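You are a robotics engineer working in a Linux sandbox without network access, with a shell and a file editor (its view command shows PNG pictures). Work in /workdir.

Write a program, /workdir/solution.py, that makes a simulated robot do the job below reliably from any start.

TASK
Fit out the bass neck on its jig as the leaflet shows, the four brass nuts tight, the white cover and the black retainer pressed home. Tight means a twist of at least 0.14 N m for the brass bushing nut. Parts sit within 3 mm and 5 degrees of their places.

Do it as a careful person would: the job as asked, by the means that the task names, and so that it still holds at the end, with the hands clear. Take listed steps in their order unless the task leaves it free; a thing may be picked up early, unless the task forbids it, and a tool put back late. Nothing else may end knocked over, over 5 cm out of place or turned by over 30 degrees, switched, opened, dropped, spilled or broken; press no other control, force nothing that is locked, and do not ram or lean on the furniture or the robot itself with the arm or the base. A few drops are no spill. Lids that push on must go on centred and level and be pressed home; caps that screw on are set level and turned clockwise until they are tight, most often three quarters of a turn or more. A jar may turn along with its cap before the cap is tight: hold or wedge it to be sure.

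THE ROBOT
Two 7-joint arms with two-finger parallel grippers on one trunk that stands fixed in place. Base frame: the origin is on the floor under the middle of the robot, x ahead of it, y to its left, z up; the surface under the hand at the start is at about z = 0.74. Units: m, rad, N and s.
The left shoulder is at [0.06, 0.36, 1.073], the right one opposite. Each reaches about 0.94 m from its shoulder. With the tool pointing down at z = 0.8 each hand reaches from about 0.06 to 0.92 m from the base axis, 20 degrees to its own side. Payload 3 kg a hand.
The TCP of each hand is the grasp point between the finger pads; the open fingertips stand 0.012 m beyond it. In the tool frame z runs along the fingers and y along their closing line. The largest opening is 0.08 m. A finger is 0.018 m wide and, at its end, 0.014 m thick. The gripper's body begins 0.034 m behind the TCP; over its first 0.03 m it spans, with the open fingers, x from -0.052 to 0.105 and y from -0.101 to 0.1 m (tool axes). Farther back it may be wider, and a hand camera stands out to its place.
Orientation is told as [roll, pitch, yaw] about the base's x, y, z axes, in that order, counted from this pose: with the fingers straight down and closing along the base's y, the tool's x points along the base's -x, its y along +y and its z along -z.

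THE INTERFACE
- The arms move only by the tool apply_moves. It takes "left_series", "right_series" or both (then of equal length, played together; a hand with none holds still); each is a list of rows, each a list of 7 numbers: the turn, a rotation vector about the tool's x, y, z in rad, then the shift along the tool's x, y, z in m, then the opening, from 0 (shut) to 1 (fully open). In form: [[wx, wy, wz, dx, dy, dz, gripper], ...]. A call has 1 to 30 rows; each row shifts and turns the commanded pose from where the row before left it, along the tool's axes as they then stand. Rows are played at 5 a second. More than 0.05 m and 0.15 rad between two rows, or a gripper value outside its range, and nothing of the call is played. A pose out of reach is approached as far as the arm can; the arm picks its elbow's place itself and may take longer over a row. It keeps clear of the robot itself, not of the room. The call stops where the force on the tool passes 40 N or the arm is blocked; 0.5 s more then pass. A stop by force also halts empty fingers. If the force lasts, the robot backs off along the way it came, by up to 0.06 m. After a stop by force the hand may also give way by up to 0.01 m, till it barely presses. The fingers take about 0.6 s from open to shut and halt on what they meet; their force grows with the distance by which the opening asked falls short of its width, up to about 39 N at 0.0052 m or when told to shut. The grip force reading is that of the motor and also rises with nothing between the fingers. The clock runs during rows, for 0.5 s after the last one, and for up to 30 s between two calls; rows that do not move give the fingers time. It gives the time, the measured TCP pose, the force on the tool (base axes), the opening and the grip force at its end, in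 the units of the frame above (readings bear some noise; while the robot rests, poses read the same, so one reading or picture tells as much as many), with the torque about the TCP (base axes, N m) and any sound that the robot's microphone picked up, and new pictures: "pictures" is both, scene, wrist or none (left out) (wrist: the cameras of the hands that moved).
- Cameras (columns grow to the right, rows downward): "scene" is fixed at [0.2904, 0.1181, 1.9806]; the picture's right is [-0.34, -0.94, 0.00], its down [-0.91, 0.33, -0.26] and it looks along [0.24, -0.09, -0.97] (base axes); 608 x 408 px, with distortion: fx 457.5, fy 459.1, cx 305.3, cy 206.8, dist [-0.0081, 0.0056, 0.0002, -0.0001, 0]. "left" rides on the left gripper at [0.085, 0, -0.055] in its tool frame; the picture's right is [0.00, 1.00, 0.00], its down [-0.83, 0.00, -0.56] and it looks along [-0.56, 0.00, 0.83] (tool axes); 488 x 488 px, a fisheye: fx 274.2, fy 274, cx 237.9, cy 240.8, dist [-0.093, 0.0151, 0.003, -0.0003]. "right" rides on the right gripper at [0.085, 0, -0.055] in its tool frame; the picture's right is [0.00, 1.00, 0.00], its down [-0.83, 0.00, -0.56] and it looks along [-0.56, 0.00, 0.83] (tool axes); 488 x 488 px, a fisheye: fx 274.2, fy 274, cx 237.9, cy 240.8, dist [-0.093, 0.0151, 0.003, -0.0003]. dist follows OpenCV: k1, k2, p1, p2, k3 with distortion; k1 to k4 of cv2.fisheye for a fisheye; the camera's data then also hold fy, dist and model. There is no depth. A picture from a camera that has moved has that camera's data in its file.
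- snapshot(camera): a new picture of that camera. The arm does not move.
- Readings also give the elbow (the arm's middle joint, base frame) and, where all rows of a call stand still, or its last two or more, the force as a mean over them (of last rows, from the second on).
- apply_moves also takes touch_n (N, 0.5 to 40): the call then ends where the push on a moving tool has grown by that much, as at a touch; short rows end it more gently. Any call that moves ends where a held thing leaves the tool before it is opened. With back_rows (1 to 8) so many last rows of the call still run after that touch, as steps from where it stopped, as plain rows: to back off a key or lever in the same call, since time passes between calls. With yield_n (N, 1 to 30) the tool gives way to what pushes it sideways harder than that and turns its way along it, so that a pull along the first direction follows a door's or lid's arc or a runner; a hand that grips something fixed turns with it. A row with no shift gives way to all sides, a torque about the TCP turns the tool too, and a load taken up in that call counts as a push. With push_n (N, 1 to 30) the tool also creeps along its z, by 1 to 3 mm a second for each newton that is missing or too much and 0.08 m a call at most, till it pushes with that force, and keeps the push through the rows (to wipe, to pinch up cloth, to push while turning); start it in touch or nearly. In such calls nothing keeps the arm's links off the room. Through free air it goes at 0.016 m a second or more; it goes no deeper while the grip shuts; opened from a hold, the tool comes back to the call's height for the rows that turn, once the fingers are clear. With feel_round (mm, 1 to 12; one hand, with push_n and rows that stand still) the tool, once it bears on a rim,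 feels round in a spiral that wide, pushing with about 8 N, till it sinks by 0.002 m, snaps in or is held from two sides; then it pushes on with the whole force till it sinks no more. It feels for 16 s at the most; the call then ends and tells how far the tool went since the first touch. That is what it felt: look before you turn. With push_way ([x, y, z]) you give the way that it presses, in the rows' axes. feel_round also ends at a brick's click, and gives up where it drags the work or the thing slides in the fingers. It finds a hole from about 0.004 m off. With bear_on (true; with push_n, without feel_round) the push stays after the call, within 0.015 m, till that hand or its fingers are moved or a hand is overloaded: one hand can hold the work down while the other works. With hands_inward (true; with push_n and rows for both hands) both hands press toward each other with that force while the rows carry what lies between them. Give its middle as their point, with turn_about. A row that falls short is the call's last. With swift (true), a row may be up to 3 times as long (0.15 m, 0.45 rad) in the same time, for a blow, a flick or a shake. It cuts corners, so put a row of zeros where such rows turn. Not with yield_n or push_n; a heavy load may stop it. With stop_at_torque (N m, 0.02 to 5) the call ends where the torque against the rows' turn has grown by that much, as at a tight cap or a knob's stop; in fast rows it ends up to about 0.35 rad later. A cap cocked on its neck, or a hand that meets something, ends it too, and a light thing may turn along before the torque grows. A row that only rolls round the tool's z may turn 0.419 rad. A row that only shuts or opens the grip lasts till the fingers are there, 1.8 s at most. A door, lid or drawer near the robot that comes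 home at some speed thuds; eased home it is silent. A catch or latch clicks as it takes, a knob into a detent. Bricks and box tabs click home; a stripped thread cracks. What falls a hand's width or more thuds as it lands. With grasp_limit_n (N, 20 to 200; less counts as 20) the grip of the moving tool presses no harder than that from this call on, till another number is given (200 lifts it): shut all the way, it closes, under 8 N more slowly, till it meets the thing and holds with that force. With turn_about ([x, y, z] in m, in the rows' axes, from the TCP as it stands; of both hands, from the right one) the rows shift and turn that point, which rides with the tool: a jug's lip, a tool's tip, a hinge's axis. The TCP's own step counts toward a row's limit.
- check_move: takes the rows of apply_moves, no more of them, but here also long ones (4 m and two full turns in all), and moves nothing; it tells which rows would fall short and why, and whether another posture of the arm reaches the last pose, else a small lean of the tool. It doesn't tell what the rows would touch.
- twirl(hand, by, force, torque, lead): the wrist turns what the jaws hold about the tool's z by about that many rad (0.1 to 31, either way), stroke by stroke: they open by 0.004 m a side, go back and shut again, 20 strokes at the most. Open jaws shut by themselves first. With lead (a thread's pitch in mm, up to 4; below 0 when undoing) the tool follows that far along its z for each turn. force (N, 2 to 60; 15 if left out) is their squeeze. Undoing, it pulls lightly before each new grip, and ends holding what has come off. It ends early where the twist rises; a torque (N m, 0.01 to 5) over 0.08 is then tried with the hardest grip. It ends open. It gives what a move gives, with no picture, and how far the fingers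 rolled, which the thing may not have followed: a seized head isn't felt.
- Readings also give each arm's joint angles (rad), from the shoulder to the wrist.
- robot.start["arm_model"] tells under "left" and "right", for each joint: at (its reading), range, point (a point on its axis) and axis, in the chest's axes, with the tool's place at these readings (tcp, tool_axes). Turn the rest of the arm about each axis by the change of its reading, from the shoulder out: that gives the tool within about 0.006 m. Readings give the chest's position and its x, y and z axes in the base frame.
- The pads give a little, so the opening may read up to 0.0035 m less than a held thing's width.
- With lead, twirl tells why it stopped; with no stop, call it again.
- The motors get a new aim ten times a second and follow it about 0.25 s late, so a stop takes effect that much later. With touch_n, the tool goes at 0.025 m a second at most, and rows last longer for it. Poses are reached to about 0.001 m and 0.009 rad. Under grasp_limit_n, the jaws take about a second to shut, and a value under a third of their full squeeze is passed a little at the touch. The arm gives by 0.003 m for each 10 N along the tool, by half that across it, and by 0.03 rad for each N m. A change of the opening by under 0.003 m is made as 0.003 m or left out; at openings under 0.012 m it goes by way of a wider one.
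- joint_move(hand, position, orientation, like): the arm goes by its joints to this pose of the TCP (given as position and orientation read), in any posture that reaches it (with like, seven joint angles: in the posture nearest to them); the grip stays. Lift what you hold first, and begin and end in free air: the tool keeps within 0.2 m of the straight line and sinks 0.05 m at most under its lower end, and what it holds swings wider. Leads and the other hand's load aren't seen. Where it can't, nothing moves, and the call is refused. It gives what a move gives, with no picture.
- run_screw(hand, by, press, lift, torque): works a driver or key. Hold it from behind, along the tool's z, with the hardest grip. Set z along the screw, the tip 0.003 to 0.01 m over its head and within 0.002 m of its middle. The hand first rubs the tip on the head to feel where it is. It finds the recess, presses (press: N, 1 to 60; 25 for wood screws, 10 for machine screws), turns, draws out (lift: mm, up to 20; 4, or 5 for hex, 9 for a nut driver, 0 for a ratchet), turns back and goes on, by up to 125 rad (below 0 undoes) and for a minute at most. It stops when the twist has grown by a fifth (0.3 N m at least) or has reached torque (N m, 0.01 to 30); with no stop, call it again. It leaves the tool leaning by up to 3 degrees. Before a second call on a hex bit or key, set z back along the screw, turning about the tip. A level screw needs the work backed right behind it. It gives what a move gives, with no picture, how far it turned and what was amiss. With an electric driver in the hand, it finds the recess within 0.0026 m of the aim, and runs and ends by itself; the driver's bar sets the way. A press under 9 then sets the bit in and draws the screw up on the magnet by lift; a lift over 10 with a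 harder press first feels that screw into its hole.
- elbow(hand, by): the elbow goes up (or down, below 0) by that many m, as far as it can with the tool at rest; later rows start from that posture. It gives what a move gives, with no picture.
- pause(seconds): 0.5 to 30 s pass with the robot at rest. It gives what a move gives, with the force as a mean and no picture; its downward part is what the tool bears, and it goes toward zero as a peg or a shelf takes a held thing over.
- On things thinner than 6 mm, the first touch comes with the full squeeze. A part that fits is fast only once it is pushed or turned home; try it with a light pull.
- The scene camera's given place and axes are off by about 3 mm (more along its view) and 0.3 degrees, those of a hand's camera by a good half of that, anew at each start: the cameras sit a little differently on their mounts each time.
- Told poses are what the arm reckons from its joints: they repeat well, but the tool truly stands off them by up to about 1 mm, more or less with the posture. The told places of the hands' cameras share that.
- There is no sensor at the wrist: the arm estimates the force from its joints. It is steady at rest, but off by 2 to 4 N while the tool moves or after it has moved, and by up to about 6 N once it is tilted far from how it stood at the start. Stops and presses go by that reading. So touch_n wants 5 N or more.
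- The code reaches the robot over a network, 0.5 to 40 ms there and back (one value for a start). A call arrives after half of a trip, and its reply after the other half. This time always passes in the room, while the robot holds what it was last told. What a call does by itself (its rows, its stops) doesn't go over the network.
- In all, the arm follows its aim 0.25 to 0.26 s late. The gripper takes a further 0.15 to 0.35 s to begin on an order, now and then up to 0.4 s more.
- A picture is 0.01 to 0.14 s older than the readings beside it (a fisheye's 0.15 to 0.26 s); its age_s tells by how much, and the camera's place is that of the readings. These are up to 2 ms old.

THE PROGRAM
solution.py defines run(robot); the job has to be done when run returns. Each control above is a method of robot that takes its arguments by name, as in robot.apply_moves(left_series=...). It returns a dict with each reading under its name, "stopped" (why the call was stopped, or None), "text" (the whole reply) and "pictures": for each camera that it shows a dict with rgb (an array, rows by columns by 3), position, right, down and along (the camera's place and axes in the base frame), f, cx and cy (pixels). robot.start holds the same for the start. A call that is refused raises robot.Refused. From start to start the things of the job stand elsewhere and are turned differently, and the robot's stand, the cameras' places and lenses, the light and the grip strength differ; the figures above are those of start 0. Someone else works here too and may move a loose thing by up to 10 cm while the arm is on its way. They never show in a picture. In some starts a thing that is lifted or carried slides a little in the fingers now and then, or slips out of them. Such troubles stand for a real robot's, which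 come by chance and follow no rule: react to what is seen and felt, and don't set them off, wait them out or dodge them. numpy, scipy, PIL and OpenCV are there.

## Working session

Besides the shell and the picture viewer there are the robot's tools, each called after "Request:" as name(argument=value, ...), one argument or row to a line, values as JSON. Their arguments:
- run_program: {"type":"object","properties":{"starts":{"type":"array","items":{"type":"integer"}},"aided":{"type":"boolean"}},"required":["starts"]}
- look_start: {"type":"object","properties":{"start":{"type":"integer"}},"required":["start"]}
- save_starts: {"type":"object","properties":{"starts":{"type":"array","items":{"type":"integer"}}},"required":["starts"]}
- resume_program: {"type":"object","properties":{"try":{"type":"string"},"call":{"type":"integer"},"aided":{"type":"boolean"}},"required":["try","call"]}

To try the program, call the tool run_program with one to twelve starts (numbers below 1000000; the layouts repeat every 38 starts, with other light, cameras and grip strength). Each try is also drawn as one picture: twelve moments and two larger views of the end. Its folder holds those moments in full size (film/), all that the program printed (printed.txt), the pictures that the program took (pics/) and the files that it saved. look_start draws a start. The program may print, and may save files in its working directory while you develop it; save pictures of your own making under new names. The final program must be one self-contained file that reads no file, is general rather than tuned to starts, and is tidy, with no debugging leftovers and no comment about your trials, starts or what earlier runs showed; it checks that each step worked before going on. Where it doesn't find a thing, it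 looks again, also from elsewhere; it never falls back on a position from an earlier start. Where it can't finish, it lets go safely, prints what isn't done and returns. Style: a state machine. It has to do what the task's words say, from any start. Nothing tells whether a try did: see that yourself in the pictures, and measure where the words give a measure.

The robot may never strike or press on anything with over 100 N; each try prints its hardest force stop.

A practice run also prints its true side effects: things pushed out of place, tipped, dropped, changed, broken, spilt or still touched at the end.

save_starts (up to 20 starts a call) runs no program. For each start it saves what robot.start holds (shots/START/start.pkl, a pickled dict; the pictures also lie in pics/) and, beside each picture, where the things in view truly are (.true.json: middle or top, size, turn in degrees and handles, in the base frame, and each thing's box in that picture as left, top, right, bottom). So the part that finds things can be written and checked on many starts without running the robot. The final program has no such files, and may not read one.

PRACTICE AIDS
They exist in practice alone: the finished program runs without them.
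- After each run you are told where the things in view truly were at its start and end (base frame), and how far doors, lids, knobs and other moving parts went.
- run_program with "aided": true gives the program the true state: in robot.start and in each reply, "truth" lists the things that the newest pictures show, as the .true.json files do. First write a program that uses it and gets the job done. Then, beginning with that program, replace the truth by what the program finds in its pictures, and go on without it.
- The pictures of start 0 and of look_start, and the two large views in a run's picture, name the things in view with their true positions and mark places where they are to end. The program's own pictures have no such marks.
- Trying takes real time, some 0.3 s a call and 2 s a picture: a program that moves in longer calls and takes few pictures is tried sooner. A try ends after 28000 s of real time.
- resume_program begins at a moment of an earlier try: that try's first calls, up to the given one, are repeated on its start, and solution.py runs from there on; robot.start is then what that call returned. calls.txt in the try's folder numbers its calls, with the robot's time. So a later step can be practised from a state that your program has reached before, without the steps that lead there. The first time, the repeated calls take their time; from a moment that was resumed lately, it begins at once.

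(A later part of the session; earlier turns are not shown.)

```bash
cd /workdir && wc -l src/*.py dev/*.py | tail -50 && awk 'length>125 {print FILENAME": "FNR}' src/*.py; python3 dev/names.py | grep -v "unused local"; cat dev/build.sh; cat dev/trace.py; cat dev/harness.py
```

```text
     9 dev/p4.py
    11 dev/q1.py
    13 dev/q10.py
    12 dev/q11.py
     8 dev/q12.py
    11 dev/q13.py
     7 dev/q14.py
    18 dev/q15.py
    11 dev/q16.py
    22 dev/q17.py
    10 dev/q18.py
    11 dev/q2.py
    17 dev/q3.py
    26 dev/q4.py
    13 dev/q5.py
    15 dev/q6.py
    17 dev/q7.py
    33 dev/q8.py
    15 dev/q9.py
    14 dev/r1.py
     9 dev/r2.py
    15 dev/r3.py
    11 dev/r4.py
    22 dev/r5.py
    24 dev/r6.py
    22 dev/r7.py
    11 dev/r8.py
     7 dev/r9.py
    15 dev/t1.py
    13 dev/t2.py
    22 dev/t3.py
    19 dev/t4.py
    24 dev/t5.py
    12 dev/t6.py
    40 dev/t7.py
     6 dev/t8.py
    16 dev/t9.py
    13 dev/tr.py
    92 dev/trace.py
    16 dev/v.py
    84 dev/x0.py
     9 dev/x1.py
    21 dev/x2.py
    32 dev/x3.py
    25 dev/x4.py
    30 dev/x5.py
    57 dev/x6.py
    31 dev/x7.py
    66 dev/xlib.py
  4429 total
src/g_planner.py: 141
unused globals ['run']
foreign attrs ['CORNER', 'Counter', 'IntEnum', 'Refused', 'SIZE', 'T', '_replace', 'all', 'any', 'append', 'apply_moves', 'argmax', 'argmin', 'as_matrix', 'as_rotvec', 'astype', 'cholesky', 'contextmanager', 'copy', 'cost', 'default_rng', 'depths', 'feel', 'filled', 'firmness', 'fitting', 'force', 'get', 'inv', 'items', 'join', 'joint_move', 'least_squares', 'lower', 'masked_array', 'max', 'mean', 'median', 'min', 'namedtuple', 'norm', 'normal', 'outer', 'pegs', 'penalty', 'pick', 'put', 'ravel', 'release', 'remove', 'replace', 'reshape', 'round', 'score', 'seat', 'shift', 'size', 'solve', 'sort', 'spot',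 'start', 'sum', 'support', 'suppress', 'take', 'tolist', 'transpose', 'uniform', 'values', 'x', 'yaws']
unused defs ['run']
long lines 0
#!/bin/bash
# build.sh [dev files...] -> solution.py
cd /workdir; cat src/*.py > solution.py
if [ $# -gt 0 ]; then cat dev/harness.py >> solution.py; for f in "$@"; do cat dev/$f >> solution.py; done; fi
python3 -m py_compile solution.py && wc -l solution.py


# ================= dev trace =================
_FITS=[]
_fit=fit
def fit(shape,guess,pictures,*a,**k):
    r=_fit(shape,guess,pictures,*a,**k); _FITS.append((shape,guess,r)); return r
def _now(): return f"[{_ROBOT.n} t={_ROBOT.t:.0f}]"
def _lean(T): return round(math.degrees(math.acos(np.clip(-T[2,2],-1,1))))
def _wrap(cls,name,after):
    f=getattr(cls,name)
    def g(self,*a,**k):
        _FITS.clear()
        try: r=f(self,*a,**k)
        except Trouble as e:
            try: after(self,a,e)
            except Exception: pass
            raise
        try: after(self,a,r)
        except Exception: traceback.print_exc()
        return r
    setattr(cls,name,g)
def _f(i=-1,only=None):
    F=[x for x in _FITS if only is None or x[0] is only]
    if not F: return '-'
    s,g,r=F[i] if i is not None else max(F,key=lambda x:x[2].support); return f"{mmdeg(step_between(g,r.place))} s={r.support:.2f} n={r.count}"
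def _tr(part):
    if not _ROBOT.truth: return ''
    t=min(_ROBOT.truth,key=lambda t:np.linalg.norm(np.array(t['centre'])-part.middle)+(t['name'][:2]!={'wa':'he','ne':'ba','re':'ro','co':'tr'}.get(part.kind.name[:2],part.kind.name[:2])))
    return f" TRUE {t['centre']} {t['yaw']} {t['tilt']}"
_wrap(Handler,'make_sure_of',lambda s,a,r:print(_now(),' sure',a[0].kind.name,_f(0)))
_wrap(Handler,'grasp',lambda s,a,r:print(_now(),' grasp w',a[0].width,'want',round(a[2].width,4),'miss',None if isinstance(r,Trouble) else ((r.held@a[2].tool)[:3,3]*1e3).round(2).tolist()))
def _inhand(s,a,r):
    i=[k for k,x in enumerate(_FITS) if x[2].place is s.held][0]; H=_FITS[0][1]; K=s.part.kind
    print(_now(),' inhand',((middle_of(K,s.held)-middle_of(K,H))*1e3).round(1).tolist(),np.degrees(step_between(H,s.held)[3:]).round(1).tolist(),f"s={_FITS[i][2].support:.2f}/{_FITS[0][2].support:.2f} n={_FITS[i][2].count}",'SLID' if i>=len(_FITS)//18 else '',s.hand.width)
_wrap(Load,'correct',_inhand)
_wrap(Scout,'anchor',lambda s,a,r:_FITS and print(_now(),' anchor',_f()))
_wrap(Fitter,'drift',lambda s,a,r:a[0].kind in (RETAINERS,COVERS,HEADS,BONES) and print(_now(),' drift',(r*1e3).round(2).tolist(),f's={_FITS[-1][2].support:.2f} n={_FITS[-1][2].count}'))
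_wrap(Load,'bears_on',lambda s,a,r:print(_now(),' bears_on',round(r*1e3,2)))
_wrap(Fitter,'insert',lambda s,a,r:print(_now(),' insert',r,'off',mmdeg(step_between(a[1],s.load.hand.pose@s.load.held))))
def _seen(s,a,r):
    K=a[0].kind; b=max(_FITS,key=lambda x:x[2].support)[2]; pl=r.place if r else b.place; T=inverse(s.bench.place_of(a[0]))@pl
    V=best_pictures(a[1],pl[:3,3],s.bench.terrain(a[0].part),3); t=tones_on(K,pl,V) if V else np.zeros((0,3))
    print(_now(),' seen_in',K.name,f'{len(V)}/{len(a[1])}',bool(r),f's={b.support:.2f} n={b.count}','tones',np.median(t,0).astype(float).round(2).tolist() if len(t) else None,'off',((middle_of(K,T)-K.shape.middle)*1e3).round(1).tolist(),_tr(r) if r else '')
_wrap(Scout,'seen_in',_seen)
_wrap(Hand,'unwind',lambda s,a,r:print(_now(),' UNWIND',s.side,s.read('joint angles')))
_wrap(Fitter,'sight_neck',lambda s,a,r:print(_now(),' neck',_f(None),'to goal',mmdeg(step_between(s.bench.place_of(s.bench.seats[4]),s.bench.neck.place))))
_wrap(Fitter,'seat_neck',lambda s,a,r:print(_now(),' neck end',_f(None),'to goal',mmdeg(step_between(s.bench.place_of(s.bench.seats[4]),s.bench.neck.place))))
_wrap(Scout,'examine',lambda s,a,r:print(_now(),' examine',a[0].kind.name,fmt(a[0].place),'->',[fmt(p.place) for p in s.bench.loose[-1:] if p.kind is a[0].kind and np.linalg.norm(p.middle-a[0].middle)<.03]))
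_wrap(Scout,'search_near',lambda s,a,r:print(_now(),' search_near',a[0].round(3),'missing',{k.name:n for k,n in s.bench.missing().items()}))
_find_parts=find_parts
def find_parts(*a):
    t=time.process_time(); r=_find_parts(*a); print(_now(),f' found in {time.process_time()-t:.0f}s',[(x.kind.name[:4],(middle_of(x.kind,x.place)*1e3).round().tolist(),round(x.score,2),round(math.degrees(tilt_of(x.place)))) for x in r]); return r
_push=Hand.push_down
def _push_down(self,force,rows,**k):
    a=self.pose; _push(self,force,rows,**k)
    print(_now(),' push',force,k,'went',((self.pose-a)[:3,3]*1e3).round(2).tolist(),'z',round(self.pose[2,3]*1e3,1),'F',self.read('force'),[l[:90] for l in self.rig.reading['text'].split('\n') if l.startswith(('heard','stopped'))])
Hand.push_down=_push_down
_stroke=Fitter.stroke
def _stroke2(hand,end,height):
    w,j,n=hand.width,hand.read('joint angles')[6],_ROBOT.n; r=_stroke(hand,end,height)
    print(_now(),f"  stroke h={height*1e3:.1f} z={hand.pose[2,3]*1e3:.1f} w {w}->{hand.width} j {j}->{hand.read('joint angles')[6]} calls {_ROBOT.n-n} T={hand.read('torque')[2]} F={hand.read('force')}",r); return r
Fitter.stroke=staticmethod(_stroke2)
_make=Job.make
def _make2(self,m):
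    if isinstance(m,Drag): print(_now(),f"DRAG {m.part.kind.name} {m.hand.side} {m.cost:.1f} lean {_lean(m.tool)} by {(m.shift*1e3).round()}")
    elif m: print(_now(),f"MOVE {m.part.kind.name} {(m.part.middle*1e3).round().tolist()} {'seat' if m.seat else 'spot'} {m.pick.hand.side}>{m.put.hand.side} cost {m.cost:.1f} lean {_lean(m.pick.place@m.pick.grip.tool)},{_lean(m.put.place@m.put.grip.tool)} w{m.pick.grip.width*1e3:.0f} p{m.pick.grip.penalty:.1f}")
    return _make(self,m)
Job.make=_make2
class _Tee:
    def __init__(s,o): s.o=o
    def write(s,t):
        with open('trace.txt','a') as f: f.write(t)
    def flush(s): pass
STOP_AT=None; CAP=3600
def run(robot):
    global _ROBOT
    out=sys.stdout; sys.stdout=_Tee(out); t0=time.time()
    _ROBOT=robot=Proxy(robot); job=None
    try:
        job=(find_state(robot) if robot.start.get('t',0)>1 else None) or Job(robot)
        if robot.start.get('t',0)>1: job.fitter.rig.reading=robot.start
        last=job.state
        while job.state not in (State.DONE,State.STUCK) and job.state.name!=STOP_AT and time.time()-t0<CAP:
            job.step()
            if job.state is not last or job.state is State.NUTS:
                checkpoint(job,job.fitter.rig,job.state.name); print(_now(),'STATE',job.state.name,f'real {time.time()-t0:.0f}'); last=job.state
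        if job.state in (State.DONE,State.STUCK): job.finish()
        else: checkpoint(job,job.fitter.rig,'CAP')
    except Exception: traceback.print_exc(file=sys.stdout); print('CRASH',traceback.format_exc()[-600:],file=out)
    finally: sys.stdout=out
    print(job and job.state.name, job and {k.name:v for k,v in job.troubles.items() if v}, _now(), f'real {time.time()-t0:.0f}')


# ================= dev harness =================
import pickle, os, sys, time, io, traceback, json
class Proxy:
    def __init__(s, robot, n=0):
        s._r = robot; s.Refused = robot.Refused; s.start = robot.start; s.n = n; s.truth = robot.start.get('truth'); s.verbose = False; s.t = robot.start.get('t', 0)
    def __getattr__(s, name):
        f = getattr(s._r, name)
        def call(**k):
            r = f(**k); s.n += 1
            if r.get('truth'): s.truth = r['truth']
            s.t = r.get('t', s.t)
            with open('log.txt', 'a') as o:
                kk = {a: (b if not a.endswith('series') else f'{len(b)} rows sum {np.sum(b, 0)[:6].round(4).tolist()} g={b[-1][6]:.3f}') for a, b in k.items() if a != 'pictures'}
                side = 'left' if ('left_series' in k or k.get('hand') == 'left') else 'right'
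                extra = ' '.join(f"{x}={r[side + '_' + x]}" for x in ('position', 'orientation', 'force', 'torque', 'width', 'grasp_force', 'joint angles') if side + '_' + x in r)
                notes = ' | '.join(l for l in r['text'].split('\n') if not l.startswith(('left_', 'right_', 'chest', 't:', 'truth')) and 'joints allow' not in l)
                o.write(f"{s.n} t={s.t} {name} {kk} -> stop={r.get('stopped')} {extra} :: {notes[:400]}\n")
            return r
        return call
_look = Hand.look
def _saving_look(self, *a, **k):
    p = _look(self, *a, **k); d = dict(p.__dict__); d['rgb'] = p.rgb.astype(np.uint8)
    d = {x: y for x, y in d.items() if x in ('rgb', 'focal', 'centre', 'bend', 'told', 'place', 'tool', 'width', 'tint')}
    d['truth'] = self.rig.robot.truth; d['side'] = self.side
    pickle.dump(d, open(f'p{self.rig.robot.n:04d}_{self.side}.pkl', 'wb')); p.n = self.rig.robot.n
    return p
Hand.look = _saving_look
def fmt(T): return f"{(T[:3,3]*1e3).round(2).tolist()} {np.degrees(turn_vector(T)).round(2).tolist()}"
def mmdeg(s): return f"{(s[:3]*1e3).round(2).tolist()} {np.degrees(s[3:]).round(2).tolist()}"
_G = globals()
class _P(pickle.Pickler):
    def persistent_id(s, o):
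        if isinstance(o, Proxy): return ('robot', None)
        if isinstance(o, State): return ('state', o.name)
        if isinstance(o, type) and _G.get(o.__name__) is o and o.__module__ == _G['__name__']: return ('g', o.__name__)
        if type(o).__module__ == _G['__name__'] and type(o).__name__ in ('Shape', 'Kind'):
            for k, v in _G.items():
                if v is o and k.isupper(): return ('g', k)
def save_state(obj, robot, tag=''):
    with open(f'state_{robot.n:04d}_{tag}.pkl', 'wb') as f: _P(f).dump((robot.n, obj))
def load_state(path, robot):
    class U(pickle.Unpickler):
        def persistent_load(s, p): return robot if p[0] == 'robot' else State[p[1]] if p[0] == 'state' else _G[p[1]]
    n, obj = U(open(path, 'rb')).load(); robot.n = n
    return obj
def true_pose(t):
    c = np.array(t['centre']); y = math.radians(t['yaw']); n = t['name']
    if n == 'machine head': T = pose(c, yaw=y + math.pi / 2) @ pose([-.023, 0, -.027])
    elif n == 'bass neck': T = pose(c, yaw=y) @ pose([.2935, 0, .001])
    else: T = pose(c, yaw=y + (math.pi / 2 if 'bone' in n else 0)) @ pose([0, 0, -{'headstock washer': .00075, 'bone string nut': .0056, 'brass bushing nut': .004, 'truss rod cover': .005, 'round string retainer': .01}[n]])
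    return T
def find_state(robot):
    import glob
    best = None; k = json.loads(state_key(robot.start))
    for f in sorted(glob.glob('/workdir/runs/*/state_*.pkl'), key=os.path.getmtime, reverse=True):
        m = f[:-4] + '.key'
        if not os.path.exists(m): continue
        q = json.loads(open(m).read()); d = abs(q[0] - k[0]) / 1000 + np.abs(np.array(q[1:]) - np.array(k[1:])).max()
        if best is None or d < best[0] - 1e-9: best = (d, f)
    print('resume', k, best)
    if best and best[0] < .004: return load_state(best[1], robot)
def state_key(r): return json.dumps([r.get('t'), r.get('right_position'), r.get('left_position')])
def checkpoint(obj, rig, tag):
    r = rig.reading = rig.robot.pause(seconds=0.5); save_state(obj, rig.robot, tag)
    open(f'state_{rig.robot.n:04d}_{tag}.key', 'w').write(state_key(r))
```

```bash
cd /workdir && cat src/j_job.py
```

```text
# ---------------------------------------------------------------- the job

State = enum.IntEnum("State", "SURVEY CLEAR MACHINE_HEADS NECK WASHERS NUTS BONE_NUT RETAINER COVER "
                              "INSPECT RECOVER DONE STUCK")
KIND_OF = {State.MACHINE_HEADS: HEADS, State.NECK: NECKS, State.WASHERS: WASHERS, State.NUTS: NUTS,
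           State.BONE_NUT: BONES, State.RETAINER: RETAINERS, State.COVER: COVERS}
MOST_ROUNDS, MOST_TROUBLES, MOST_SEARCHES = 40, 10, 3


class Job:
    """The leaflet's steps as a state machine. A round in a state does one thing and names the next state."""

    def __init__(self, robot):
        self.robot, self.fitter = robot, Fitter(Rig(robot))
        self.state = self.interrupted = State.SURVEY
        self.rounds, self.troubles = collections.Counter(), collections.Counter()
        self.sought, self.clearing_moves = set(), 0

    @property
    def bench(self):
        return self.fitter.bench

    @property
    def planner(self):
        return Planner(self.fitter.rig.hands, self.bench, self.fitter.failed)

    def step(self):
        state = self.state
        handlers = {State.SURVEY: self.survey, State.CLEAR: self.clear,
                    State.INSPECT: self.inspect, State.RECOVER: self.recover}
        if state is not State.RECOVER:
            self.interrupted = state
        self.rounds[self.interrupted] += 1
        try:
            self.state = handlers.get(state, self.fit_next)()
        except (Trouble, self.robot.Refused) as trouble:
            print(f"{state.name}: {trouble}")
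            self.troubles[self.interrupted] += 1
            self.state = State.RECOVER
        if (self.rounds[self.interrupted] > MOST_ROUNDS or self.troubles[self.interrupted] > MOST_TROUBLES
                or self.fitter.vain_searches > MOST_SEARCHES):
            self.state = State.STUCK

    def survey(self):
        self.fitter.survey(self.troubles[State.SURVEY] % 3)
        return State.CLEAR

    def clear(self):
        """Looks once for each part that is missing, and moves away what the machine heads and the neck would hem in."""
        for lack in self.bench.missing().items():
            if lack not in self.sought:
                self.sought.add(lack)
                self.fitter.search_for(lack[0])
                return State.CLEAR
        move = self.clearing_moves < 10 and self.planner.clearing_move()
        if not move:
            return State.MACHINE_HEADS
        self.clearing_moves += 1
        self.make(move)
        return State.CLEAR

    def fit_next(self):
        """Fastens a seated part of this state's kind, or brings the next one on, or goes on to the next state."""
        kind, fitter = KIND_OF[self.state], self.fitter
        slack_seats = [seat for seat in self.bench.seats if seat.kind is kind and seat.part and not seat.fastened]
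        parts = [self.bench.neck] if kind is NECKS else self.bench.lying(kind)
        if self.bench.is_done(kind):
            if kind in (HEADS, WASHERS, NUTS):
                fitter.review([kind], -45 if kind is NUTS else 0)
            return State(self.state + 1)
        if kind in FASTENED and slack_seats:
            (fitter.tighten if kind is NUTS else fitter.press_home)(slack_seats[0])
        elif not parts:
            fitter.search_for(kind)
        else:
            seat = self.bench.open_seats(kind)[0]
            parts = [part for part in parts if gap(part.place, self.bench.place_of(seat))[0] < 30 * MM] or parts
            fitter.doubt = parts[0].middle
            self.make(self.planner.next_move(parts, seat))
        return self.state

    def make(self, move):
        fitter = self.fitter
        if not move:
            raise Trouble("no grip serves for the part as it lies")
        if isinstance(move, Drag):
            fitter.drag(move)
        elif move.part.kind is NECKS:
            fitter.seat_neck(move.seat, move.pick)
        else:
            fitter.pick_up(move.part, move.pick)
            if move.put.hand is not move.pick.hand:
                fitter.pass_on(move.put.hand, move.put.grip)
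            if move.seat:
                fitter.seat_load(move.seat, move.put.place)
            else:
                fitter.set_down(move.put.place)

    def inspect(self):
        self.fitter.review((NUTS, BONES, RETAINERS, COVERS), -45)
        return State.DONE

    def recover(self):
        """Frees the hands, looks anew at the place of the trouble, and goes back to the first step that is not done."""
        fitter = self.fitter
        self.free_hands()
        if self.interrupted is State.SURVEY:
            return State.SURVEY
        if self.interrupted is State.NECK:
            fitter.search_for_neck()
        elif fitter.doubt is not None:
            fitter.search_near(fitter.doubt)
            self.bench.note_failure(fitter.doubt)
        if self.interrupted > State.NECK:
            fitter.review([], -45)
        return min([self.interrupted] + self.undone())

    def undone(self):
        return [state for state, kind in KIND_OF.items() if not (self.bench and self.bench.is_done(kind))]

    def free_hands(self):
        """Sets down what is held, or strikes off what has slipped out, and lifts the hands off the work."""
        fitter = self.fitter
        if fitter.load and not fitter.load.is_there():
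            fitter.load.hand.set_opening(0)
            fitter.load.squeezed = fitter.load.hand.width
        if fitter.load and fitter.load.hand.width > 0.3 * MM:
            fitter.rid_of_load()
        elif fitter.load:
            load, fitter.load = fitter.load, None
            if load.part is not self.bench.neck:
                load.part.place = load.hand.pose @ load.held
                fitter.doubt = load.part.middle
                self.bench.strike_off(load.part)
        for hand in fitter.rig.hands:
            if hand.aim[2, 3] < 0.9:
                hand.go(shifted(hand.aim, UP * 40 * MM), 0.08)

    def finish(self):
        """Takes the hands clear and tells what is not done."""
        fitter = self.fitter
        try:
            self.free_hands()
            for hand in fitter.rig.hands if self.bench else ():
                fitter.park(hand)
        except (Trouble, self.robot.Refused) as trouble:
            print(f"Clearing the hands: {trouble}")
        if self.state is State.DONE:
            print("The neck is fitted out.")
        else:
            steps = [state.name.lower().replace("_", " ") for state in self.undone()]
            print("Not done:", ", ".join(steps) or "the last inspection")


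def run(robot):
    job = Job(robot)
    while job.state not in (State.DONE, State.STUCK):
        job.step()
    job.finish()
```

```bash
cd /workdir && cat src/g_planner.py
```

```text
# ---------------------------------------------------------------- ways to hold a part

NECKS = Kind("neck", NECK, 1, [UP], 360, None, None)

# A pinch: the spot between the pads and their closing directions (degrees) in the part's frame, the width there, how
# far the fingertips may reach past the spot (mm), a penalty, and whether the part can be put in its seat that way.
Pinch = collections.namedtuple("Pinch", "spot yaws width depths penalty fitting")
ALL_ROUND, ACROSS, ALONG = range(0, 360, 15), (90, 270), (0, 180)
PINCHES = {
    NECKS: [Pinch((x - 320, 0, -2), ACROSS, 48.6 - x / 27, (4,), abs(x) / 20, True) for x in (0, 25, -25)],
    HEADS: [Pinch((0, 0, 26), ALL_ROUND, 13.7, (9, 5), 0, True), Pinch((0, 0, 8), ACROSS, 26, (6, 2), 1, False)]
    + [Pinch((0, y, 7), ALONG, 23.6, (4.5, 2), 1, False) for y in (-9, 9)],
    WASHERS: [Pinch((0, 0, 0.75), ALL_ROUND, 22.6, (3.75,), 0, True),
              Pinch((0, 0, 0.75), ALL_ROUND, 22.6, (0.75,), 2.5, True)],
    NUTS: [Pinch((0, 0, 4), range(0, 360, 60), 19, (2.5, 1.5, 0.5), 0, True),
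           Pinch((0, 0, 4), range(15, 360, 30), 21.2, (2.5, 0.5), 0.8, True),
           Pinch((0, 0, 4), range(30, 360, 60), 21.9, (4, 2.5), 0.8, True)],
    BONES: [Pinch((x, 0, 8.5), ACROSS, 5, (2.2, 1), abs(x) / 15, True) for x in (0, -10, 10)]
    + [Pinch((0, 0, 9.6), ACROSS, 5, (0.9,), 1, True), Pinch((0, 0, 5.6), ALONG, 40, (4, 1.7, 0.5), 0.5, False)],
    RETAINERS: [Pinch((0, 0, 17), ALL_ROUND, 18.8, (4.5, 2.2), 0, True), Pinch((0, 0, 11.6), ALL_ROUND, 9, (2,), 0.3, False),
                Pinch((0, 0, 5), ALL_ROUND, 4.9, (2.5,), 0.8, False)],
    COVERS: [Pinch((-10, 0, 8.25), ACROSS, 21.6, (3.2, 1.55), 0, True),
             Pinch((0.15, 0, 8.25), ALONG, 40.1, (4, 1.55), 0.3, False)],
}

# How a part is seated: how far above its final place it is let go (mm), how widely it is felt into place if it does not
# go straight down (mm), with what force, and whether it has pegs, which may land on the headstock's face.
Seating = collections.namedtuple("Seating", "release feel force pegs")
SEATING = {NECKS: Seating(0, 0, 0, False), HEADS: Seating(0, 3, 8, False), WASHERS: Seating(3.5, 2, 6, False),
           NUTS: Seating(6.3, 0, 0, False), BONES: Seating(0, 2, 8, False), RETAINERS: Seating(2, 0, 0, True),
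           COVERS: Seating(2, 2, 12, True)}

# How far a part may lean (rad) when it is set down, and still right itself.
SWAY = {HEADS: 0.34, WASHERS: 1.1, NUTS: 0.7, BONES: 0.22, RETAINERS: 0, COVERS: 0}

# A grip: the tool's pose in the part's frame, the width, a penalty, and whether it serves for seating.
Grip = collections.namedtuple("Grip", "tool width penalty fitting")


def opening_for(width):
    return width + 6 * MM if width < 45 * MM else 70 * MM


@functools.cache
def grips_of(kind):
    """Every grip in which only the pads meet the part."""
    grips = []
    for pinch in PINCHES[kind]:
        spot, width = np.array(pinch.spot) * MM, pinch.width * MM
        for yaw, pitch in itertools.product(pinch.yaws, range(0, 360, 5)):
            axes = pointing(math.radians(yaw - 90), math.radians(pitch))
            points = (kind.shape.points - spot) @ axes / MM
            wide = np.abs(points[:, 1]) > pinch.width / 2 + 0.7
            for depth, side in itertools.product(pinch.depths, (0, -6, 6)):
                x, z = np.abs(points[:, 0] + side), points[:, 2] + 12 - depth
                if not (wide & (x < 10) & (z < 12.3) | (x < 21) & (z < -31)).any():
                    penalty = pinch.penalty + 0.15 * (pinch.depths[0] - depth) + 0.05 * abs(side)
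                    grips.append(Grip(pose(spot - axes @ [side, 0, 12 - depth] * MM, axes), width, penalty, pinch.fitting))
    return grips


# ---------------------------------------------------------------- room for the hands

def skin(boxes, spacing):
    """Points over the faces of the boxes."""
    found = []
    for low, high in boxes:
        grid = np.stack(np.meshgrid(*(np.linspace(a, b, math.ceil((b - a) / spacing) + 1) for a, b in zip(low, high))), -1)
        found.append(grid[((grid == low) | (grid == high)).any(-1)])
    return np.vstack(found)


def swept_fingers(width, opening):
    """The boxes that the fingers pass through from one width to the other."""
    both = np.array([finger_boxes(width), finger_boxes(opening)])
    return np.stack([both[:, :, 0].min(0), both[:, :, 1].max(0)], 1)


BODY_SKIN, NO_LOAD = skin(BODY_BOXES, 12 * MM), np.zeros((0, 3))


def is_small(load):
    return 0 < np.abs(load).max(initial=0) < 0.1


def taut(heights):
    """The indices at which a string bends that is drawn taut over a row of posts of these heights."""
    bends = [0]
    while bends[-1] < len(heights) - 1:
        rises = heights[bends[-1] + 1:] - heights[bends[-1]]
        slopes = rises / np.arange(1, len(rises) + 1)
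        bends.append(bends[-1] + 1 + np.flatnonzero(slopes > slopes.max() - 0.05 * MM)[-1])
    return bends


class Room:
    """Tells where the hand fits among the things of a terrain."""

    def __init__(self, terrain):
        self.terrain = terrain
        self.grown = functools.cache(lambda margin: terrain.grown(margin * MM))

    def headroom(self, margin, tools, points):
        """How far the lowest of the tool's points stays above things widened by the margin (mm), at each of the poses."""
        found = []
        for batch in np.array_split(tools, 1 + len(tools) * len(points) // 50000):
            placed = points @ batch[:, :3, :3].transpose(0, 2, 1) + batch[:, None, :3, 3]
            found.append((placed[..., 2] - self.grown(margin).at(placed)).min(1))
        return np.concatenate(found)

    def crowding(self, tools, width):
        """How close the hand comes to things when it grips that width at these poses; infinite where it would hit them."""
        boxes, cost = swept_fingers(width, opening_for(width)), np.full(len(tools), np.inf)
        corners = ((1, skin(boxes, 1), -0.2), (4, skin(BODY_BOXES, 1), 3))
        faces, free = ((1, skin(boxes, 4 * MM), -0.2), (4, BODY_SKIN, 3)), np.arange(len(tools))
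        for margin, points, least in corners + faces:
            free = free[self.headroom(margin, tools[free], points) > least * MM]
        opened = skin(finger_boxes(opening_for(width)), 4 * MM)
        near_misses = ((2, opened, -0.2, 1), (4, opened, -0.2, 0.5), (9, BODY_SKIN, 6, 1))
        cost[free] = sum(toll * (self.headroom(margin, tools[free], points) < least * MM)
                         for margin, points, least, toll in near_misses)
        return cost

    def in_free_air(self, tools, opening, load=NO_LOAD):
        """By how much the hand and its load have more than enough height at these poses."""
        points = np.vstack([skin(finger_boxes(opening), 9 * MM), BODY_SKIN, load])
        return self.headroom(9, np.array(tools), points) - 12 * MM

    def stations(self, hand, corners, load):
        """The poses that lead by way of the corners over everything: up, across and down, or with a small load as low
        as the things on the way allow. Also how much the arm has to spare of its reach."""
        legs = [hand.between(a, b, hand.rows_needed(a, b, 0.07))[1:] for a, b in itertools.pairwise(corners)]
        way = np.array(corners[:1] + [one for leg in legs for one in leg])
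        spare = self.in_free_air(way, max(hand.opening, hand.width), load)
        needed = ndimage.maximum_filter1d(way[:, 2, 3] - spare, 3)
        heights = np.maximum(way[:, 2, 3], needed if is_small(load) else max((way[:, 2, 3] - spare)[spare < 0], default=0))
        bends = taut(heights)
        way[:, 2, 3] = np.interp(range(len(way)), bends, heights[bends])
        return list(way[np.union1d(bends, np.cumsum([len(leg) for leg in legs]))]) + corners[-1:], hand.spare_reach(way).min()

    def route(self, hand, target, load):
        """Stations that take the hand to the target, if need be nearer to its shoulder or farther from it."""
        routes = []
        for pull in (0, 0.06, -0.08, 0.12, 0.2):
            corners = [hand.aim] + [hand.drawn_in(end, pull) for end in (hand.aim, target) if pull] + [target]
            stations, spare = self.stations(hand, corners, load)
            legs = [gap(a, b) for a, b in itertools.pairwise([hand.aim] + stations)]
            length = sum(far for far, _ in legs) + (spare < 3 * MM)
            routes.append((length, [station for station, leg in zip(stations, legs) if max(leg) > 0.5 * MM] or [target]))
            if length < gap(hand.aim, target)[0] + 0.15:
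                break
        return min(routes, key=lambda route: route[0])[1]

    def viewpoints(self, hand, spot, distance, count):
        """The cost and the poses of so many clear views of the spot from different sides."""
        ranges, yaws, pitches = (1, 1.35, 1.7), np.radians(range(0, 360, 30)), (-0.2, 0.1, 0.35)
        choices = list(itertools.product(ranges, yaws, pitches))
        tools = np.array([camera_on(spot, distance * far, yaw, pitch) for far, yaw, pitch in choices])
        eyes = (tools @ CAMERA_SEAT)[:, :3, 3]
        around = spot + np.array([[0, 0, 0], [1, 1, 0], [1, -1, 0], [-1, 1, 0], [-1, -1, 0]]) * 8 * MM
        around[:, 2] = np.maximum(around[:, 2], self.terrain.at(around))
        hidden = np.array([self.terrain.hides(around, eye).mean() for eye in eyes])
        turning = np.abs(hand.wrist(tools) - hand.wrist(hand.aim))
        cost = hand.strain(tools) + 5 * hidden + 0.1 * turning + [2 * (far - 1) - 1.5 * pitch for far, _, pitch in choices]
        cost[self.in_free_air(tools, 0.08) < 0] = np.inf
        total, chosen = 0, []
        for _ in range(count):
            best = cost.argmin()
            total += cost[best]
            chosen.append(tools[best])
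            cost += 20 * np.maximum(unit(eyes - spot) @ unit(eyes[best] - spot) - 0.75, 0)
        return total, chosen


# ---------------------------------------------------------------- choosing hands and grips

Hold = collections.namedtuple("Hold", "cost hand grip place")

# The poses at which the right and the left hand meet, tip to tip, to pass a part on.
MEETING = {"right": pose([0.4, 0, 0.97], pointing(math.pi / 2, -math.pi / 2)),
           "left": pose([0.4, 0, 0.97], turn([-math.pi / 2, 0, 0]) @ pointing())}


def distrust(tools, shunned):
    """A cost for each of the poses that is turned much like one of those that are shunned."""
    return sum(1.5 * ((tools[..., :3, :3] * tool[:3, :3]).sum((-1, -2)) > 2.85) for tool in shunned)


def holds(hand, grips, places, room, shunned=()):
    """The grips in which the hand can have the part at one of the places, each with the best of them; the best first."""
    found = []
    for width in sorted({grip.width for grip in grips}):
        alike = [grip for grip in grips if grip.width == width]
        tools = np.array(places)[None] @ np.array([grip.tool for grip in alike])[:, None]
        cost = hand.strain(tools) + 0.4 * (hand.side == "left") + distrust(tools, shunned)
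        possible = np.isfinite(cost) & (cost <= np.sort(cost, 1)[:, min(7, len(places) - 1), None])
        cost[~possible] = np.inf
        cost[possible] += room.crowding(tools[possible], width)
        found += [Hold(row.min() + grip.penalty, hand, grip, places[row.argmin()])
                  for grip, row in zip(alike, cost) if np.isfinite(row.min())]
    return sorted(found, key=lambda hold: hold.cost)


def best_carry(picks, goals, room, seating):
    """Of the picks, the one whose grip also serves best at one of the goals: (cost, pick, put), or None."""
    picks, best = [pick for pick in picks if pick.grip.fitting or not seating], None
    for first in range(0, len(picks), 60):
        if best and picks[first].cost > best[0]:
            break
        for hand in {pick.hand: None for pick in picks[first:first + 60]}:
            batch = {id(pick.grip): pick for pick in picks[first:first + 60] if pick.hand is hand}
            for put in holds(hand, [pick.grip for pick in batch.values()], goals, room):
                pick = batch[id(put.grip)]
                cost = pick.cost + put.cost - put.grip.penalty
                best = (cost, pick, put) if not best or cost < best[0] else best
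    return best


def fingers_clash(a, b, margin):
    """Whether two hands come within the margin (mm) of each other when they hold a part in these grips."""
    points = apply(inverse(a.tool) @ b.tool, skin([*swept_fingers(b.width, opening_for(b.width)), BODY_BOXES[0]], 3 * MM))
    boxes = [*swept_fingers(a.width, opening_for(a.width)), *BODY_BOXES]
    return any(((points > low - margin * MM) & (points < high + margin * MM)).all(1).any() for low, high in boxes)


def best_handover(picks, puts):
    """The pick and the put with the other hand whose grips lie best for passing the part on: (cost, pick, put), or None."""
    pairs = []
    for giver, taker in (("right", "left"), ("left", "right")):
        givers, takers = ([hold for hold in group if hold.hand.side == side][:1500]
                          for group, side in ((picks, giver), (puts, taker)))
        if givers and takers:
            facing = (inverse(MEETING[giver]) @ MEETING[taker])[:3, :3]
            wanted = np.array([(hold.grip.tool[:3, :3] @ facing).ravel() for hold in givers])
            offered = np.array([hold.grip.tool[:3, :3].ravel() for hold in takers])
            off = np.arccos(np.clip((wanted @ offered.T - 1) / 2, -1, 1))
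            cost = np.add.outer([hold.cost for hold in givers], [hold.cost for hold in takers])
            cost += np.where(off < 0.85, off, np.inf)
            for i, j in zip(*np.unravel_index(np.argsort(cost, None)[:300], cost.shape)):
                pairs += [(cost[i, j], givers[i], takers[j])] if np.isfinite(cost[i, j]) else []
    pairs.sort(key=lambda pair: pair[0])
    found = (next(((cost + toll, a, b) for cost, a, b in pairs if not fingers_clash(a.grip, b.grip, margin)), None)
             for margin, toll in ((1.5, 0), (0.3, 1)))
    return min(filter(None, found), key=lambda pair: pair[0], default=None)
```

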